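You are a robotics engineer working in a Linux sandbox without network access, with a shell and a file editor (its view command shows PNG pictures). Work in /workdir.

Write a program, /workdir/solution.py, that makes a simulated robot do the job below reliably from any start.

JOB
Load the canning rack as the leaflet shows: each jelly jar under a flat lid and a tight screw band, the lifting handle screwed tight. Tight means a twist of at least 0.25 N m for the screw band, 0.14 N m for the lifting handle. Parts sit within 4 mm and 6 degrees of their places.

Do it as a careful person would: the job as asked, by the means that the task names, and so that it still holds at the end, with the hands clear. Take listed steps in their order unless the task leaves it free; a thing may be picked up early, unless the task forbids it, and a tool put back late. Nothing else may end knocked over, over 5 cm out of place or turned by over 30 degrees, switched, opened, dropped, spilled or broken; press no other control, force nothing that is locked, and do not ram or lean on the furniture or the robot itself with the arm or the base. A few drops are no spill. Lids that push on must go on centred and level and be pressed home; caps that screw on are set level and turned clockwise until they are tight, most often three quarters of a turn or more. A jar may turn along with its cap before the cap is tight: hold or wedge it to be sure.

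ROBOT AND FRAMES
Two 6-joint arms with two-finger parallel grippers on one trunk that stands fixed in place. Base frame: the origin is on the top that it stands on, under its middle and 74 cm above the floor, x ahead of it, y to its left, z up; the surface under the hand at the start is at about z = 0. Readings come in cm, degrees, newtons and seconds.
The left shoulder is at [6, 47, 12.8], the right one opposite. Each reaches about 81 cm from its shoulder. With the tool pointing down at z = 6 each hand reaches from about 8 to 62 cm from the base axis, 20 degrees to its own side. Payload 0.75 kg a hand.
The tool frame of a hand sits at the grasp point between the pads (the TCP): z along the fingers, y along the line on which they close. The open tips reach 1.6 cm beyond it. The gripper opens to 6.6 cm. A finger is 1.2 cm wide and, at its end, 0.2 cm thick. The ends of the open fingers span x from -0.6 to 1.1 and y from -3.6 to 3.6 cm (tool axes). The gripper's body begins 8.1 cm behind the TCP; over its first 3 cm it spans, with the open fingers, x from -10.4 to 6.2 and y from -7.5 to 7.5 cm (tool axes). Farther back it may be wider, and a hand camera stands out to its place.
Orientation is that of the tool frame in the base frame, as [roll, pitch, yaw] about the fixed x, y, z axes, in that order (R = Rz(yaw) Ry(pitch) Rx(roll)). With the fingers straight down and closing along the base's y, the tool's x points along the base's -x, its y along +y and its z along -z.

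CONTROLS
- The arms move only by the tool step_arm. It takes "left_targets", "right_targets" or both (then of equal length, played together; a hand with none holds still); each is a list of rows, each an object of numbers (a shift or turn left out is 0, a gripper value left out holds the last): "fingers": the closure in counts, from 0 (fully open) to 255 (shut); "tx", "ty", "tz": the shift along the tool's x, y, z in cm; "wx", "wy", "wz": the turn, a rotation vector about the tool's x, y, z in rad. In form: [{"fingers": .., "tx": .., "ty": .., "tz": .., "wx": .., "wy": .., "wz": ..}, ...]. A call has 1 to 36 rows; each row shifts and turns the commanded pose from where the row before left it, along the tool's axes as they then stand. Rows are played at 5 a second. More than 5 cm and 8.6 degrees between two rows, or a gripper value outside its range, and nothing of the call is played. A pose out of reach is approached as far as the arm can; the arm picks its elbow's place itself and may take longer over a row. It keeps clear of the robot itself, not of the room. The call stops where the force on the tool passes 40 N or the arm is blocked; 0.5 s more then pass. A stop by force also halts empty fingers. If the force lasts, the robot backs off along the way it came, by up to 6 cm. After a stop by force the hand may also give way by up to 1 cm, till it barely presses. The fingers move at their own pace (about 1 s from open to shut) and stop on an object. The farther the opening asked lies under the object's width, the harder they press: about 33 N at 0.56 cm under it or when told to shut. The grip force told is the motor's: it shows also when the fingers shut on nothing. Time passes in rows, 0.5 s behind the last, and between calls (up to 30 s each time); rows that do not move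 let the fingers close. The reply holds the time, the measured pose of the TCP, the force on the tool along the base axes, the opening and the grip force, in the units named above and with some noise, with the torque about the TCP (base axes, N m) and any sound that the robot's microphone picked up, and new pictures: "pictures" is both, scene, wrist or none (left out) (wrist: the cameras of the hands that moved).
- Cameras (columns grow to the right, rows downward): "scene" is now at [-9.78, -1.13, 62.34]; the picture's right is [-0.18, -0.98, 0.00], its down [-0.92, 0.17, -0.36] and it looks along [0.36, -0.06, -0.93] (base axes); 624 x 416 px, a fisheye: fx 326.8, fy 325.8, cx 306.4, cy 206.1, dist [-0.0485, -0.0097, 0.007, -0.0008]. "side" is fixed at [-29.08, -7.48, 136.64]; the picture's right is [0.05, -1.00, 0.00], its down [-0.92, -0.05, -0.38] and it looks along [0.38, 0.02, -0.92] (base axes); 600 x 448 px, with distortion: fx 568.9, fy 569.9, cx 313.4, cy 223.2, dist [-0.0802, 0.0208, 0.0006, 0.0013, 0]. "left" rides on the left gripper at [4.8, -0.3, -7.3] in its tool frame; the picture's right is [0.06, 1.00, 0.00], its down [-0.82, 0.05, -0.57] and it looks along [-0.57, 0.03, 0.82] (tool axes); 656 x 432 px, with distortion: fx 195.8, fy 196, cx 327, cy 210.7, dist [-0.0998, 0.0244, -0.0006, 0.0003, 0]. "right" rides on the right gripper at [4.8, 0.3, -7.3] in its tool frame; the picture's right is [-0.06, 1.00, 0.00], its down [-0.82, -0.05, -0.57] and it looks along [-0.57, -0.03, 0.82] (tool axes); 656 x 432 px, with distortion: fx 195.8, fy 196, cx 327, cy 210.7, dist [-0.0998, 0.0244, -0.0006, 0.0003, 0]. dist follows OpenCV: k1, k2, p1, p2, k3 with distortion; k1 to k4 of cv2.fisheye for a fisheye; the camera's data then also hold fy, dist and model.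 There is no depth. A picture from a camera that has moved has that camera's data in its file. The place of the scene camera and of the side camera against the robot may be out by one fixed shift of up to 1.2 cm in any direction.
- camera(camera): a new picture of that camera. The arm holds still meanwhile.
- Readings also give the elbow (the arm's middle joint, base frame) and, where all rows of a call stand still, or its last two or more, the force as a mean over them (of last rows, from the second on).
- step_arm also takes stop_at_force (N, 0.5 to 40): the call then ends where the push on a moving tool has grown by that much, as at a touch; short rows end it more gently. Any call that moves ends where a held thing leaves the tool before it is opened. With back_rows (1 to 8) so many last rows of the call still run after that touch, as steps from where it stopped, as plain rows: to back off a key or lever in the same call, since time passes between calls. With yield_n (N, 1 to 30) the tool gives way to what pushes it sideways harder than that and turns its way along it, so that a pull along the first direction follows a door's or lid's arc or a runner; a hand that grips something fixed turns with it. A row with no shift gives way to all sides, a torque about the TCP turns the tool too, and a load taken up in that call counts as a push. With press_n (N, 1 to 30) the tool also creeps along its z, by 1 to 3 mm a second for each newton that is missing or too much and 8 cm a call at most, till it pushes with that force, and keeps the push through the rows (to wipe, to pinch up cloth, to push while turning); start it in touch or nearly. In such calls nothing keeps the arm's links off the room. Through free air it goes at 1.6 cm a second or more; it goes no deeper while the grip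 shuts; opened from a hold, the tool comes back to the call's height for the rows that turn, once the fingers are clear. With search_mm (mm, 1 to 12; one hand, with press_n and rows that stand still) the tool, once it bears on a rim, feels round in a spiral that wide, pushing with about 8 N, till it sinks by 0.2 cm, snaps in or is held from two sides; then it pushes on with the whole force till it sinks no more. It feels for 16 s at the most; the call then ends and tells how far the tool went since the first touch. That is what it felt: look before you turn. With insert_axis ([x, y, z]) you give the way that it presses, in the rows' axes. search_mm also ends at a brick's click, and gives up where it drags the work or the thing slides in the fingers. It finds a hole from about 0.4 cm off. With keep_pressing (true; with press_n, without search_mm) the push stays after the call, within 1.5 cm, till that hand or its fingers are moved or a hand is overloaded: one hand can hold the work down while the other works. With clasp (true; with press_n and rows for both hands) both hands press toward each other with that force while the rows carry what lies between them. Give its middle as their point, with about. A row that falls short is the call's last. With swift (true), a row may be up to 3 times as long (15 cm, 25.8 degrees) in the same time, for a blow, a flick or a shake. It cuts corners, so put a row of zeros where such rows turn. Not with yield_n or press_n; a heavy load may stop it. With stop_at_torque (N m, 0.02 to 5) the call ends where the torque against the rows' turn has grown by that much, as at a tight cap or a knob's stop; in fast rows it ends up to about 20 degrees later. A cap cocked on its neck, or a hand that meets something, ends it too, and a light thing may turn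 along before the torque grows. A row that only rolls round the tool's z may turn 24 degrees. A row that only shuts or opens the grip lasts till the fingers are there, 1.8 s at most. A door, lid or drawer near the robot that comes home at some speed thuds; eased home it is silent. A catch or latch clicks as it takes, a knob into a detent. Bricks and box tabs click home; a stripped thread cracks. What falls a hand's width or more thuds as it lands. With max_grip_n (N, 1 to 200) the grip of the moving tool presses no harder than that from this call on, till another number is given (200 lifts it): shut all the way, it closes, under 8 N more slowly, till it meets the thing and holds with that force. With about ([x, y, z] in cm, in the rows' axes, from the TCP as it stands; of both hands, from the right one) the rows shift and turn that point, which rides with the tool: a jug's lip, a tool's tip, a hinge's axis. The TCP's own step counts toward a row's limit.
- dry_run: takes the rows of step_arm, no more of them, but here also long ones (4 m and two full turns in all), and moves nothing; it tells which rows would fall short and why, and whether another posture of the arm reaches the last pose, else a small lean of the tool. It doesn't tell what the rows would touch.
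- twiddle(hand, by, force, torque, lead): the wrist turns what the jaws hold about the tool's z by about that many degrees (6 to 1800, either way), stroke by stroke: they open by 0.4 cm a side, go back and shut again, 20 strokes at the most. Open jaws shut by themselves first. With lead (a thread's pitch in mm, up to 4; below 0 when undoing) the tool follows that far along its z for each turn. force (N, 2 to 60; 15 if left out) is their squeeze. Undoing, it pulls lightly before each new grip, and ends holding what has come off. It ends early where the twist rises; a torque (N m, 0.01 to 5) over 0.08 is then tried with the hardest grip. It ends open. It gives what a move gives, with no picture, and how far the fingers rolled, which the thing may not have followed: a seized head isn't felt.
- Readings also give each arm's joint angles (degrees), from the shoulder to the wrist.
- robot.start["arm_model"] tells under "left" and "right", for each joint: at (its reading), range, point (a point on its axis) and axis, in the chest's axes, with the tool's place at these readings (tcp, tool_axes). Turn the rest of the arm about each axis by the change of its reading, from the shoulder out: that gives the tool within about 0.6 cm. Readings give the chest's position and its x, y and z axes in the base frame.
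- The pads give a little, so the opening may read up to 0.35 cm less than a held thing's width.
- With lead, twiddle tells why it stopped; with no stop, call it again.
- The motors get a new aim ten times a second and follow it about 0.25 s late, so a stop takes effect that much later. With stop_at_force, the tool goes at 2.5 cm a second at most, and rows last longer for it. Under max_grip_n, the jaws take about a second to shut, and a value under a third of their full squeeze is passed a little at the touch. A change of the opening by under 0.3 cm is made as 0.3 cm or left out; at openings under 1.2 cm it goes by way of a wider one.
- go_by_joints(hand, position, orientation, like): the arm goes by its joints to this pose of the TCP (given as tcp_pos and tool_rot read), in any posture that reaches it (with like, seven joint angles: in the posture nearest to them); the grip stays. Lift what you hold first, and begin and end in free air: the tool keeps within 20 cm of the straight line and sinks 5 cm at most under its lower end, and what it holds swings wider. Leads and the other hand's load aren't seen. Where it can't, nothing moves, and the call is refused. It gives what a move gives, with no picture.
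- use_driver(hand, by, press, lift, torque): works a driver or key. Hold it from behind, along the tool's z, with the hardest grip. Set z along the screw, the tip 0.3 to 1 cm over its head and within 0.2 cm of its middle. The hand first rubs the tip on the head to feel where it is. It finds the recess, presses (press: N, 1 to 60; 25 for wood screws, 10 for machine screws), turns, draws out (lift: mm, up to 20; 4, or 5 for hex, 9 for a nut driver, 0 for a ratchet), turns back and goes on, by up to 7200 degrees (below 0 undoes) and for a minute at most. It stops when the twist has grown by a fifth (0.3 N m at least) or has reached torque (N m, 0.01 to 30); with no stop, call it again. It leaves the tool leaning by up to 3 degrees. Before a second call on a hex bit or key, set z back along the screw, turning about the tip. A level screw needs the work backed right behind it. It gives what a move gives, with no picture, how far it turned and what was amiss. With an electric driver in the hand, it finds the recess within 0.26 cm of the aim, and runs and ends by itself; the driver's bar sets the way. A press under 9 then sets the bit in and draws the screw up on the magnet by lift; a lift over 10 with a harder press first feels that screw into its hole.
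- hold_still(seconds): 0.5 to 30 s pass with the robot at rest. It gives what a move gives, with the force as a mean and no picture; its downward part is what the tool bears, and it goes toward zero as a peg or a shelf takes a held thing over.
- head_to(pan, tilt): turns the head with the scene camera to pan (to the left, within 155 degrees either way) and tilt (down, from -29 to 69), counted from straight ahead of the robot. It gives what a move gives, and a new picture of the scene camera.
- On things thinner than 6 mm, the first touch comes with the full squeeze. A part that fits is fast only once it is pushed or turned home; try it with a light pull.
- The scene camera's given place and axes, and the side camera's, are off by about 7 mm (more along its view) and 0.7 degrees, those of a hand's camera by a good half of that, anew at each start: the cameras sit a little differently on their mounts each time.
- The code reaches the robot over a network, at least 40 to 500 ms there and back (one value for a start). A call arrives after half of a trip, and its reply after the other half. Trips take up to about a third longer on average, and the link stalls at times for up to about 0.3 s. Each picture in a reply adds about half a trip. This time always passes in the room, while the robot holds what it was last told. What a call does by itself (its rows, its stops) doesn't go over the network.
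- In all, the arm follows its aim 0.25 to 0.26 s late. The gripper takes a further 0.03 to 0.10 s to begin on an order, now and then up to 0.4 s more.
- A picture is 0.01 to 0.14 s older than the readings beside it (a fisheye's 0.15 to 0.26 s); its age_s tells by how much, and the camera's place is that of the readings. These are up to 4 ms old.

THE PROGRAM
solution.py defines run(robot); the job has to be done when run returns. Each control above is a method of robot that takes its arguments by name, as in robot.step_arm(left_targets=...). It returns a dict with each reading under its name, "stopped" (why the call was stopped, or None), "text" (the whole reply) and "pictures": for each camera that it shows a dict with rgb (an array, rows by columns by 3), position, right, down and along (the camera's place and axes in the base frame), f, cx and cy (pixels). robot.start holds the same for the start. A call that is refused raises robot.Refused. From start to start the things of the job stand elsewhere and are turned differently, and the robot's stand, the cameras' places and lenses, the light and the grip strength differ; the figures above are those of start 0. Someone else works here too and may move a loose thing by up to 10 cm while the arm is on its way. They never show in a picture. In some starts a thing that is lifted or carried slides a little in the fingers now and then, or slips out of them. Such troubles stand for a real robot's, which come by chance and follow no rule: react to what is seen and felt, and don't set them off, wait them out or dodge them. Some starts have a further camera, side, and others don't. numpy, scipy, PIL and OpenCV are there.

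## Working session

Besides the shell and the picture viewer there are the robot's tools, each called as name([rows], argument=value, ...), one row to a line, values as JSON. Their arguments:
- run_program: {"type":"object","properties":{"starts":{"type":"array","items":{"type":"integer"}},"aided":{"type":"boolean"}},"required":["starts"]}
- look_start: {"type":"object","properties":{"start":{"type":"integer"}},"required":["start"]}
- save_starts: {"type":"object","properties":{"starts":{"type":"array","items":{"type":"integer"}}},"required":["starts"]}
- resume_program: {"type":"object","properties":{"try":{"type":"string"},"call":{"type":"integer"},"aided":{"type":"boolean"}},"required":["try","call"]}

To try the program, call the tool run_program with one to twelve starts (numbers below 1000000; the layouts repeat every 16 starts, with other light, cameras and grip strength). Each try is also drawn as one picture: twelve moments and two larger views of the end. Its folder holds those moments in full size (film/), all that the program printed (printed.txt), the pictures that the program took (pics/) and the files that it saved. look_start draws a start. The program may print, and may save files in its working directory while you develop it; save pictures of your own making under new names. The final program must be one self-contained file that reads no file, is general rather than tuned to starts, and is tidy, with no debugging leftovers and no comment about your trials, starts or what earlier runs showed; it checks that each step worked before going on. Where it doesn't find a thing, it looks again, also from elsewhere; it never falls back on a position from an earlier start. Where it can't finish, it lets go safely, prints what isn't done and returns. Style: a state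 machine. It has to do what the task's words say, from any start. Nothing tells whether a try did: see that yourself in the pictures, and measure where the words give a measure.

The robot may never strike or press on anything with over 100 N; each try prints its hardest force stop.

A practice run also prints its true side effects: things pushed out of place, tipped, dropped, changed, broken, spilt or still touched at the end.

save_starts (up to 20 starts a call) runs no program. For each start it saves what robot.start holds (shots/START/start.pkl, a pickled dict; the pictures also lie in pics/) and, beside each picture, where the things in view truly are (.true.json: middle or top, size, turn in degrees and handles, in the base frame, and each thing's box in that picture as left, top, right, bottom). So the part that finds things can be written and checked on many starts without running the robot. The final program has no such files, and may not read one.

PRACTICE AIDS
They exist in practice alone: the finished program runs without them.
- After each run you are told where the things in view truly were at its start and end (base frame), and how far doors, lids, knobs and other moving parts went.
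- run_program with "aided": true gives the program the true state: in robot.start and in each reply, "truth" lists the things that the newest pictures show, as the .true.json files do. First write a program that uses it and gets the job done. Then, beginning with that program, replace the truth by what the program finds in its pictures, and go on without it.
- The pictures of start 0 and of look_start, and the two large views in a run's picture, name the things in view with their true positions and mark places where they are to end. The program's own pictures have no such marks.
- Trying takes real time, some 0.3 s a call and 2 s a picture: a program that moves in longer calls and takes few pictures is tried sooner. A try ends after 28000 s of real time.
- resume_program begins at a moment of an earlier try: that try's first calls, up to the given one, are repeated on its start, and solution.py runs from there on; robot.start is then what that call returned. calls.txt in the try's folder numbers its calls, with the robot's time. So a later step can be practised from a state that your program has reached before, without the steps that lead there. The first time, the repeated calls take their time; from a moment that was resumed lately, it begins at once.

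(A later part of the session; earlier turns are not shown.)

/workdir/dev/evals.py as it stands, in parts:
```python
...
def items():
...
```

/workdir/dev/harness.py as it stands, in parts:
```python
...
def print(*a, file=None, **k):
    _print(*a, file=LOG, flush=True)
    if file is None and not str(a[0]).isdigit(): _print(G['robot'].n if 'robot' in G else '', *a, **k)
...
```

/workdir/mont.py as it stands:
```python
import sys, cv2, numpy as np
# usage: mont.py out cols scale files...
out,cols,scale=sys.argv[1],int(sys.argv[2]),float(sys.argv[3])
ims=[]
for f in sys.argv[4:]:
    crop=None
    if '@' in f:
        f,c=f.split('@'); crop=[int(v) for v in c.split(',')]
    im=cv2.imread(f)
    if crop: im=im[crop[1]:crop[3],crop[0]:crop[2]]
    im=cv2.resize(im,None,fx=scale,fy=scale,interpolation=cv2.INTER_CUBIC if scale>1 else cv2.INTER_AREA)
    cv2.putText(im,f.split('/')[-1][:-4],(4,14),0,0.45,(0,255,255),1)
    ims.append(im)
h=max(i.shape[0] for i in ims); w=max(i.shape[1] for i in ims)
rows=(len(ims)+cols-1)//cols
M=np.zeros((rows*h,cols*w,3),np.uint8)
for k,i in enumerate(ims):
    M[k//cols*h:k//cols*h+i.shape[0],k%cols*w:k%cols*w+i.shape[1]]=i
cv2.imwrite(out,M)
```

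View /workdir/runs/033_start323/film.png

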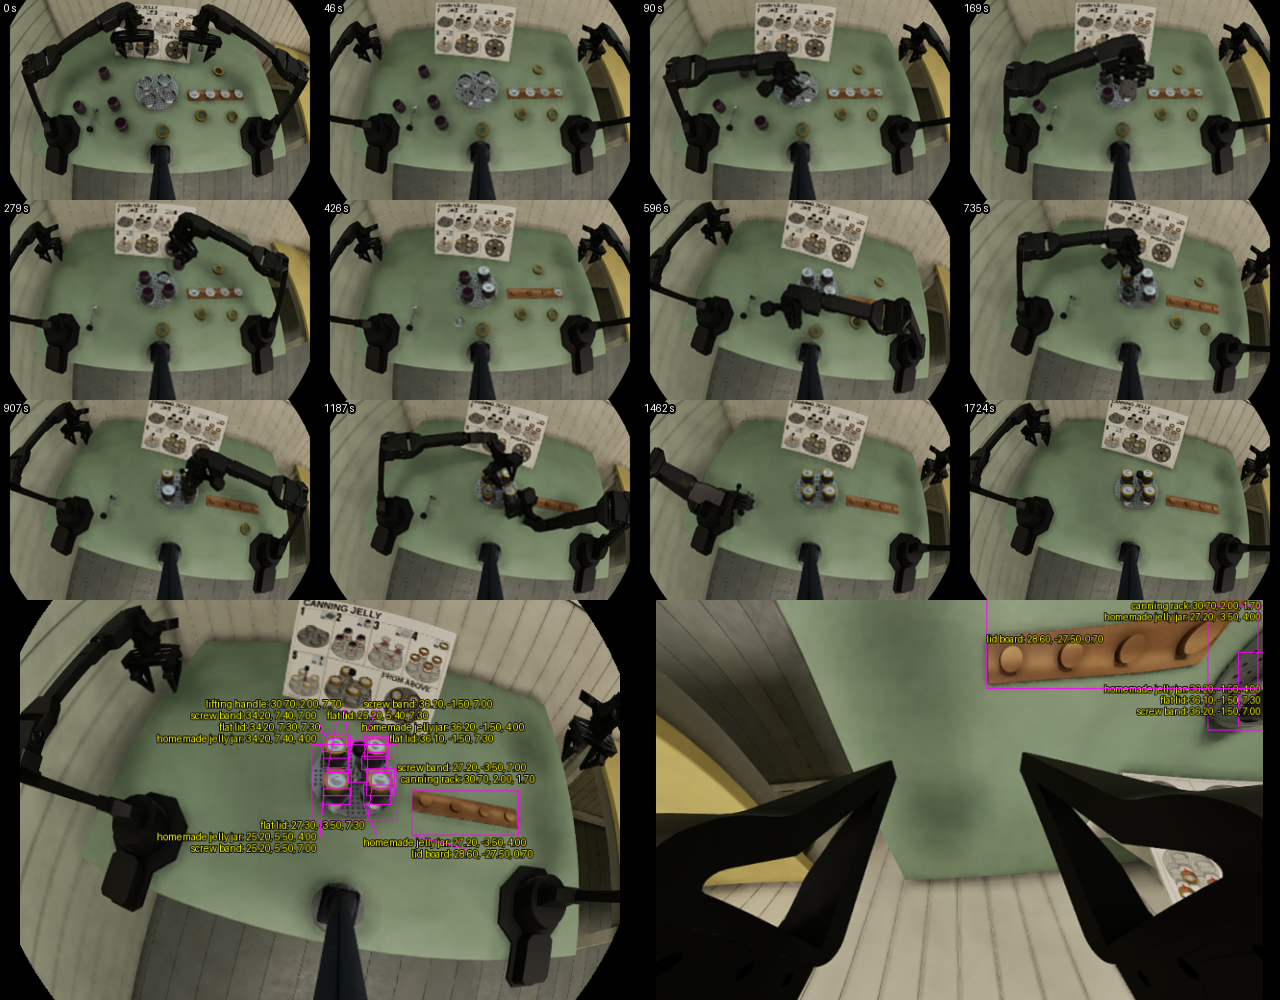

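```bash
cd /workdir && python3 mont.py pics/end033.png 3 0.68 $(for s in 322 323 324 325 326 327 328 329; do ls runs/033_start$s/film/11_*; done) && python3 - <<'EOF'
import cv2, numpy as np, glob
ims=[]
for s in range(322,330):
    im=cv2.imread(glob.glob(f'/workdir/runs/033_start{s}/film/11_*')[0]); print(s, im.shape)
EOF
grep -n -i "left the tool" -B2 -A2 runs/033_start325/calls.txt | head -40; head -5 runs/033_start325/calls.txt
```

```text
322 (400, 640, 3)
323 (400, 640, 3)
324 (400, 640, 3)
325 (400, 640, 3)
326 (400, 640, 3)
327 (400, 640, 3)
328 (400, 640, 3)
329 (400, 640, 3)
1 1.3 s step_arm
2 5.2 s step_arm
3 6.7 s head_to
4 10.6 s step_arm
5 11.6 s step_arm
```

View /workdir/pics/end033.png

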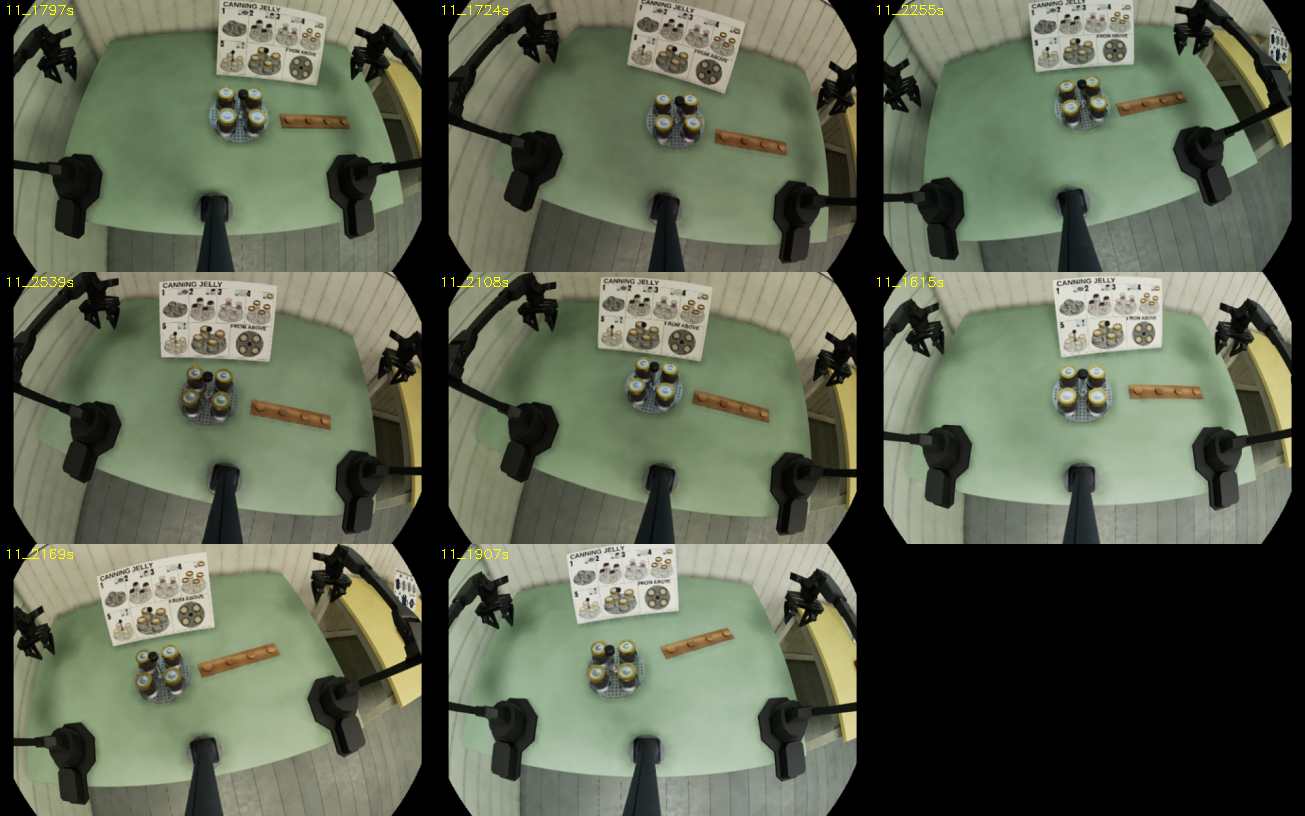

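```bash
cd /workdir && python3 - <<'EOF'
import numpy as np
E={322:((31.6,-8.4,-91),[(27.0,-3.7),(36.1,-13.0),(26.8,-12.9),(36.3,-3.8)],[(27.0,-3.8),(36.2,-3.8),(36.1,-13.0),(26.8,-12.9)]),
323:((30.7,2.0,-78),[(34.2,7.4),(36.2,-1.5),(25.2,5.5),(27.2,-3.5)],[(36.1,-1.5),(27.3,-3.5),(34.2,7.3),(25.2,5.4)]),
324:((34.0,-10.2,89),[(29.3,-14.7),(38.6,-5.8),(38.6,-14.9),(29.5,-5.6)],[(29.5,-5.6),(38.5,-5.8),(29.3,-14.7),(38.5,-14.8)]),
325:((26.3,10.4,95),[(30.3,15.5),(21.3,14.6),(31.3,6.3),(22.2,5.5)],[(22.2,5.5),(31.2,6.3),(21.4,14.7),(30.3,15.5)]),
326:((31.3,8.4,90),[(35.8,13.0),(26.6,3.9),(35.9,3.9),(26.6,13.0)],[(26.6,3.9),(35.9,3.9),(26.7,13.0),(35.8,13.0)]),
327:((28.9,-0.1,-90),[(33.4,4.5),(33.5,-4.6),(24.3,-4.5),(24.2,4.5)],[(33.4,-4.6),(24.2,4.5),(24.3,-4.5),(33.5,4.4)]),
328:((28.8,10.1,-91),[(24.1,5.5),(24.2,14.7),(33.5,14.6),(33.3,5.5)],[(24.1,5.6),(33.3,5.5),(33.5,14.6),(24.2,14.7)]),
329:((27.5,10.8,-87),[(23.2,6.1),(22.7,15.1),(32.4,6.5),(32.0,15.5)],[(23.2,6.0),(32.4,6.6),(22.7,15.1),(32.0,15.5)])}
for s,((x,y,t),J,L) in E.items():
    c,n=np.cos(np.radians(t)),np.sin(np.radians(t))
    P=np.array([[x+c*a-n*b,y+n*a+c*b] for a in(4.6,-4.6) for b in(4.6,-4.6)])
    off=lambda Q:max(np.linalg.norm(P-q,axis=1).min() for q in Q)*10
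    print(s,'worst jar/band %.1f mm, worst lid %.1f mm'%(off(J),off(L)))
EOF
echo; grep -n "open(\|pickle\|truth\|imwrite\|imread\|np.load\|np.save\|TODO\|debug\|start [0-9]" solution.py; echo "imports:"; grep -n "^import\|^from" solution.py; echo "prints:"; grep -n "print(" solution.py; echo "comments:"; grep -n "#" solution.py | grep -v "# ----" | head -70; python3 -m pyflakes solution.py 2>&1 | head
```

```text
322 worst jar/band 1.2 mm, worst lid 1.2 mm
323 worst jar/band 0.7 mm, worst lid 1.6 mm
324 worst jar/band 1.4 mm, worst lid 2.2 mm
325 worst jar/band 2.2 mm, worst lid 2.2 mm
326 worst jar/band 1.4 mm, worst lid 1.4 mm
327 worst jar/band 2.0 mm, worst lid 2.0 mm
328 worst jar/band 1.1 mm, worst lid 1.1 mm
329 worst jar/band 2.0 mm, worst lid 2.0 mm

imports:
7:from collections import Counter, namedtuple
8:from functools import cached_property, lru_cache
9:from itertools import chain, islice, product
11:import cv2
12:import numpy as np
13:from scipy import ndimage
14:from scipy.optimize import least_squares, linear_sum_assignment
15:from scipy.spatial import cKDTree
16:from scipy.spatial.transform import Rotation
prints:
1656:            print(f"{self.state.__name__}: {trouble}")
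2282:        print(f"The rack is loaded. Twists felt, in N m: {twists}.")
2291:                    print(f"give_up: {trouble}")
2294:                print(f"Not done: {kind.name}s: {len(self.room.empty(kind))} not in place, {len(self.slack(kind))} not tight.")
comments:
22:# The arms
27:JOINT_SPRING = 260 / DEG  # of shoulder and elbow, in N cm for each radian
30:# The rack
34:CUP_REACH, STUD_REACH, SLANT_REACH = 54.5, 52.5, 71.5  # how far from its shoulder an upright or a slanting hand works
35:SLANT_ROOM = 8.5  # what a slanting hand needs beside a cup
37:# The parts: their places in the rack, their size, where the TCP stands over their underside and off
38:# their axis, and the width and force of the grip
48:BOARD_Z, LID_RESTS = 0.7, (0.0, 1.5)  # a lid rests on the table or on a peg of the board
50:# Grips across a part that lies anyhow: height, width, and the least and most degrees between its axis and the hand
53:TOPPLING = (30, 45, 58, 66)  # tilts in degrees from which a lid or a band comes to lie the right way up
55:# The edges that the parts show: of cylinders (radius, from, to), and arcs (radius, height, near side 1 or far side -1)
63:# Rings (radius, height) on which the parts show their colours
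71:# The area that is searched, how far the table reaches at least, and how the leaflet leans: how far behind its foot, how high
76:# Heights of the parts' undersides in the rack: where they first touch, and where they end
80:# Tightening a band: heights of the two grips, half the turning hand's sweep, which spans one of the band's sixteen
81:# facets, and the twists to reach (N m)
86:PATIENCE = 140  # states that may pass without progress
88:# Looks at the rack for calibration: how far short of it and aside, how high, turn and pitch in degrees
python3.13: No module named pyflakes
```

```bash
cd /workdir && cat src/d_arm.py; ls runs/033_start325/pics | head -8; ls runs/033_start325/pics | wc -l; cat runs/033_start325/pics/$(ls runs/033_start325/pics | grep json | head -3 | tail -1)
```

```text
# ---------------------------------------------------------------- one arm

class Trouble(Exception):
    """A step did not work out; it may be tried again."""


class Arm:
    """Moves one hand to true poses, making up for the play of its joints."""

    def __init__(self, robot, side, calibration):
        start = robot.start
        self.robot, self.side = robot, side
        self.sign = 1 if side == "left" else -1
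        self.shoulder = np.array(start["chest position"]) + start["arm_model"][side]["point"][1]
        self.read(start)
        self.aim = self.q.copy()
        self.play, self.bias, self.sag = JOINT_PLAY.copy(), np.zeros(6), np.zeros(6)
        self.goal, self.load, self.width = self.q, None, 0.0
        view = View(start["pictures"][side])
        p, R = forward(self.q)
        self.model = ArmModel(calibration, int(side == "right"), self.shoulder,
                              R.T @ (view.p - self.shoulder - p), R.T @ view.R)

    def read(self, reply):
        R = Rotation.from_euler("xyz", reply[self.side + "_tool_rot"], degrees=True).as_matrix()
        self.q = inverse(reply[self.side + "_tcp_pos"] - self.shoulder, R)
        self.opening, self.squeeze = reply[self.side + "_opening"], reply[self.side + "_gripper_force"]
        self.force, self.twist = np.array(reply[self.side + "_force"]), reply[self.side + "_moment"][2]

    @property
    def p(self):
        return self.model.tool(self.q)[0]

    @property
    def R(self):
        return self.model.tool(self.q)[1]

    @property
    def heading(self):
        return heading_of(-self.R[:, 0])

    def bearing(self, p):
        return heading_of(p - self.shoulder)

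    def polar(self, bearing, radius, z):
        return at_height(self.shoulder + radius * towards(bearing), z)

    def reaches(self, p, R):
        q = self.model.joints(p, R)
        return bool(np.all(q > JOINT_LOW) and np.all(q < JOINT_HIGH))

    def eased(self, p, R):
        """The orientation R, leant outwards as far as it takes to reach p."""
        across = towards(self.bearing(p) - np.pi / 2)
        for angle in np.arange(0, 30) * DEG:
            leant = from_vector(across * angle) @ R
            if self.model.joints(p, leant)[2] > JOINT_LOW[2]:
                return leant
        return R

    def send(self, rows, **options):
        try:
            reply = self.robot.step_arm(**{self.side + "_targets": rows}, **options)
        except self.robot.Refused as refusal:
            raise Trouble(f"the {self.side} arm refused a move: {refusal}")
        self.read(reply)
        if reply["stopped"] or any("out of reach" in key for key in reply):
            self.aim = self.q.copy()
            raise Trouble(f"the {self.side} hand was stopped: {reply['stopped'] or 'out of reach'}")
        return reply

    def command(self, aims, rest=0, **options):
        """Plays joint aims, in as many rows as the limits ask for."""
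        steps = [self.aim]
        for aim in aims:
            (p0, R0), (p1, R1) = forward(steps[-1]), forward(aim)
            turn = max(angle_between(R0, R1), abs(aim[5] - steps[-1][5]))
            most = 23 * DEG if np.array_equal(aim[:5], steps[-1][:5]) else 8.2 * DEG
            parts = np.ceil(max(np.linalg.norm(p1 - p0) / 4.5, turn / most, 1))
            steps.extend(np.linspace(steps[-1], aim, int(parts) + 1)[1:])
        steps += steps[-1:] * rest
        for first in range(0, len(steps) - 1, 36):
            poses = [forward(step) for step in steps[first:first + 37]]
            rows = [np.r_[R0.T @ (p1 - p0), to_vector(R0.T @ R1)] for (p0, R0), (p1, R1) in zip(poses, poses[1:])]
            rows = [dict(zip(("tx", "ty", "tz", "wx", "wy", "wz"), row.round(6).tolist())) for row in rows]
            reply = self.send(rows, **options)
            self.aim = steps[first + len(rows)]
        return reply

    def follow(self, path, rest=0, free=True):
        """Follows joint angles, each aim leading its joint by the play; in free air it learns that play."""
        before, q, aim, way, aims = self.q, self.q, self.aim, np.zeros(6), []
        for target in np.clip(path, JOINT_LOW[5] - 2 * DEG, JOINT_HIGH + 2 * DEG):
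            moves = np.abs(target - q) > 0.05 * DEG
            way = np.where(moves, np.sign(target - q), way)
            q = np.where(moves, target, q)
            aim = np.where(moves, q + self.bias + way * self.play, aim)
            aims.append(aim)
        self.goal = q
        reply = self.command(aims, rest)
        if free:
            stuck = (self.q - before) / (q - before + 1e-9) < 0.3
            short = 0.7 * (q - self.q) * np.abs(way) + 0.15 * JOINT_PLAY * way * stuck
            play = np.clip(self.play + short * way / 2, 0.6 * JOINT_PLAY, 2 * JOINT_PLAY)
            self.bias, self.play = self.bias + short - way * (play - self.play), play
            self.sag = self.sag + 0.15 * (self.bias - self.sag) * np.abs(way)
        return reply

    def line(self, p, R, step, start=None):
        """Joint angles along a straight line of the tool."""
        p0, R0 = self.model.tool(self.q if start is None else start)
        turn = to_vector(R @ R0.T)
        count = int(np.ceil(max(np.linalg.norm(p - p0) / step, np.linalg.norm(turn) / (5 * DEG), 1)))
        return [self.model.joints(p0 + t * (p - p0), from_vector(t * turn) @ R0)
                for t in np.arange(1, count + 1) / count]

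    def arc(self, p, R, start=None):
        """Joint angles along a curve round the shoulder, the wrist turning evenly."""
        q0, q1 = self.q if start is None else start, self.model.joints(p, R)
        p0, R0 = self.model.tool(q0)
        ends = np.array([[self.bearing(end), gap(end, self.shoulder), end[2]] for end in (p0, p)])
        swing, roll = ends[1, 0] - ends[0, 0], q1[5] - q0[5]
        rest = to_vector((rot_z(swing) @ R0 @ rot_z(roll)).T @ R)
        turn = max(abs(swing - roll), abs(roll) / 1.5) + np.linalg.norm(rest)
        count = int(np.ceil(max(np.linalg.norm(p - p0) / 3.0, turn / (7.5 * DEG), 1)))
        path = []
        for t in np.arange(1, count + 1) / count:
            on_way = self.polar(*(ends[0] + t * (ends[1] - ends[0])))
            turned = rot_z(t * swing) @ R0 @ rot_z(t * roll) @ from_vector(t * rest)
            path.append(self.model.joints(on_way, self.eased(on_way, turned)))
        return path

    def swing(self, p, R, start=None):
        """Joint angles of a way on which all joints turn evenly."""
        q0, q1 = self.q if start is None else start, self.model.joints(p, R)
        return list(np.linspace(q0, q1, int(np.max(np.abs(q1 - q0)) / (4 * DEG)) + 2)[1:])

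    def move(self, p, R, step=1.5):
        self.follow(self.line(p, R, step))

    def trimmed(self, p, R, slack):
        """Joint angles for a pose; large joints within slack stay, and the wrist makes up for them."""
        q = self.model.joints(p, R)
        q[:3] = np.where(np.abs(q - self.q)[:3] < np.array(slack) * DEG, self.q[:3], q[:3])
        tcp, axes = self.model.tool(q)
        wrist = tcp - HAND * axes[:, 2]
        along = unit(p - wrist)
        return self.model.joints(wrist + HAND * along, turn_onto(R[:, 2], along) @ R)

    def settle(self, p, R, across=0.07, along=0.25):
        """Corrects the pose till the tool is within these distances of it, across and along the fingers."""
        for _ in range(8):
            miss = R.T @ (p - self.p)
            if np.hypot(*miss[:2]) < across and abs(miss[2]) < along and angle_between(R, self.R) < 1.2 * DEG:
                return
            self.follow([self.trimmed(p, R, (0.25, along, 0.25))], rest=1)
        if np.linalg.norm(p - self.p) > 0.8:
            raise Trouble(f"the {self.side} hand does not get to {np.round(p, 1)}")

    def creep(self, p, R, way, step):
        """Goes along way to p a short step at a time, till it meets something; tells how much is left."""
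        free, stalls, left = (self.aim, self.bias, self.play, self.sag), 0, (p - self.p) @ way
        while left > 0.12 and stalls < (3 if -self.force @ way < 20 else 2):
            asked = left / np.ceil(left / step)
            self.follow([self.trimmed(p - (left - asked) * way, R, (0.2, 0, 0.12))], rest=1)
            left, gain = (p - self.p) @ way, left - (p - self.p) @ way
            free, stalls = ((self.aim, self.bias, self.play, self.sag), 0) if gain > 0.4 * asked else (free, stalls + 1)
        aim, self.bias, self.play, self.sag = free
        if left > 0.12:
            self.command([aim])
        return left

    def screw(self, axis, roll, force):
        """Rolls the wrist to an angle over an upright axis, pressing down by the springs of shoulder and elbow."""
        q = self.model.joints(at_height(axis, self.p[2]), facing(self.heading))
        levers = gap(axis, self.shoulder) - np.array([0, UPPER_ARM * np.sin(q[1] + UPPER_BEND)])
        aim = (q + self.bias)[:5]
        aim[1:3] += force * levers / JOINT_SPRING + [self.play[1], 0]
        self.command([np.r_[aim, self.aim[5]], np.r_[aim, roll]], rest=1)

    def roll_to(self, angle):
        self.command([np.r_[self.aim[:5], angle]], rest=1)

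    def relax(self, elbow=np.inf):
        """Aims each joint at the middle of its play, so that it neither pushes nor drifts; the elbow's aim changes
        by no more than the given angle."""
        aim = self.q + (self.bias + 2 * self.sag) / 3
        aim[2] = np.clip(aim[2], self.aim[2] - elbow, self.aim[2] + elbow)
        self.command([aim])

    def set_fingers(self, opening, **options):
        counts = float(np.clip(255 * (1 - opening / FULL_OPENING), 0, 255))
        self.send([{"fingers": counts}, {"fingers": counts}], **options)

    def close_on(self, kind, width):
        self.relax(elbow=0.25 * DEG)
        self.set_fingers(0, max_grip_n=kind.squeeze)
        self.width = width
        if abs(self.opening - width) > 0.35:
            raise Trouble(f"the fingers did not get the {kind.name}")

    def release(self, opening=FULL_OPENING):
        self.relax()
        self.load = None
        self.set_fingers(opening, max_grip_n=200)

    def still_holds(self):
        return abs(self.opening - self.width) < min(0.45, 0.75 * self.width)

    def look(self):
        """A picture of the hand camera in its true pose, the fingers marked as blind."""
        reply = self.send([{"tz": 0.0}], pictures="wrist")
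        view = View(reply["pictures"].get(self.side) or self.robot.camera(camera=self.side)["pictures"][self.side])
        view.p, view.R = self.model.camera(self.q)
        p, R = self.model.mount()
        for solid in finger_solids(self.opening):
            corners = np.clip(view.pixels((solid - p) @ R), -3000, 3000).astype(np.int32)
            cv2.fillConvexPoly(view.blind, cv2.convexHull(corners), 1.0)
        return view

    def check_rack(self, view):
        """Learns from the holes of the rack in a fresh view; tells whether they were seen."""
        calibration = self.model.calibration
        sighting = sight_rack(view, calibration.rack, calibration.rack_turn)
        good = sighting is not None and self.model.add_rack(self.q, sighting)
        view.p, view.R = self.model.camera(self.q)
        return good
000_left.json
000_left.png
000_right.json
000_right.png
000_scene.json
000_scene.png
000_side.json
000_side.png
362
{"position": [-9.49, 1.66, 62.61], "right": [0.2471, -0.969, 0.0], "down": [-0.8874, -0.2262, -0.4018], "along": [0.3893, 0.0993, -0.9157], "f": 326.8, "cx": 306.4, "cy": 206.1, "fy": 325.8, "dist": [-0.0485, -0.0097, 0.007, -0.0008], "model": "fisheye", "age_s": 0.187}
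```

View /workdir/runs/033_start325/film.png

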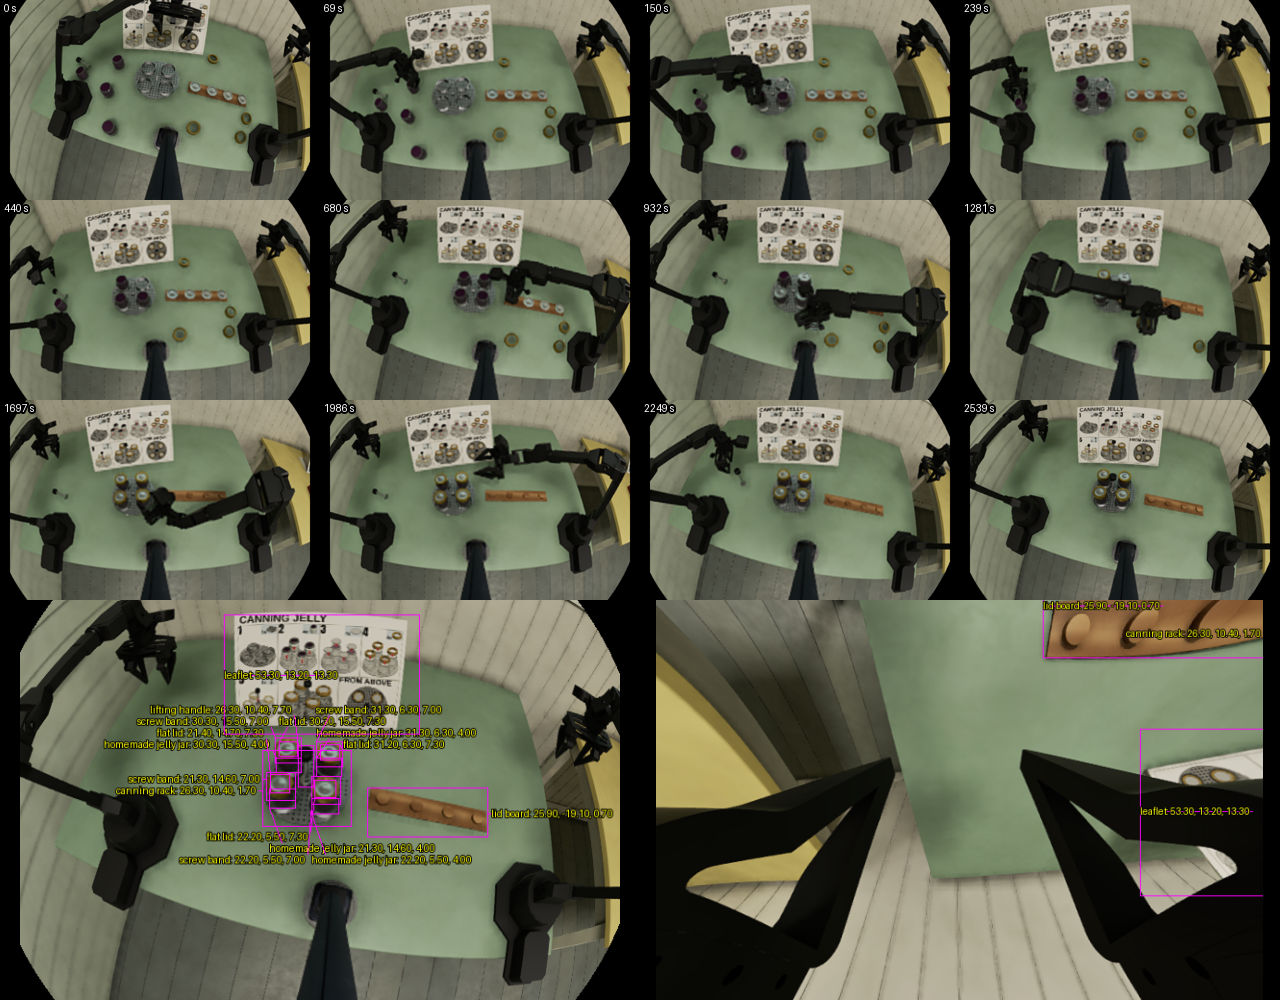

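```bash
cd /workdir && for d in runs/032_start32[01] runs/033_start32?; do echo "$d slips=$(grep -c 'left the tool' $d/printed.txt) reach=$(grep -c 'out of reach' $d/printed.txt) lines=$(wc -l < $d/printed.txt) | $(tail -1 $d/printed.txt)"; done; cmp solution.py runs/033_start322/solution.py && echo "solution.py is the file that ran in 033"
```

```text
runs/032_start320 slips=0 reach=0 lines=1 | The rack is loaded. Twists felt, in N m: band 0.42, band 0.45, band 0.59, band 0.42, handle 0.28.
runs/032_start321 slips=0 reach=0 lines=1 | The rack is loaded. Twists felt, in N m: band 0.53, band 0.27, band 0.39, band 0.42, handle 0.23.
runs/033_start322 slips=0 reach=0 lines=1 | The rack is loaded. Twists felt, in N m: band 0.62, band 0.47, band 0.63, band 0.48, handle 0.29.
runs/033_start323 slips=1 reach=0 lines=2 | The rack is loaded. Twists felt, in N m: band 0.59, band 0.49, band 0.52, band 0.40, handle 0.38.
runs/033_start324 slips=3 reach=2 lines=6 | The rack is loaded. Twists felt, in N m: band 0.41, band 0.63, band 0.50, band 0.57, handle 0.29.
runs/033_start325 slips=2 reach=5 lines=8 | The rack is loaded. Twists felt, in N m: band 0.51, band 0.44, band 0.44, band 0.43, handle 0.28.
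runs/033_start326 slips=1 reach=0 lines=2 | The rack is loaded. Twists felt, in N m: band 0.48, band 0.49, band 0.43, band 0.41, handle 0.31.
runs/033_start327 slips=0 reach=0 lines=1 | The rack is loaded. Twists felt, in N m: band 0.53, band 0.57, band 0.47, band 0.57, handle 0.28.
runs/033_start328 slips=1 reach=1 lines=3 | The rack is loaded. Twists felt, in N m: band 0.40, band 0.43, band 0.48, band 0.40, handle 0.31.
runs/033_start329 slips=0 reach=0 lines=1 | The rack is loaded. Twists felt, in N m: band 0.41, band 0.49, band 0.59, band 0.48, handle 0.31.
solution.py is the file that ran in 033
```

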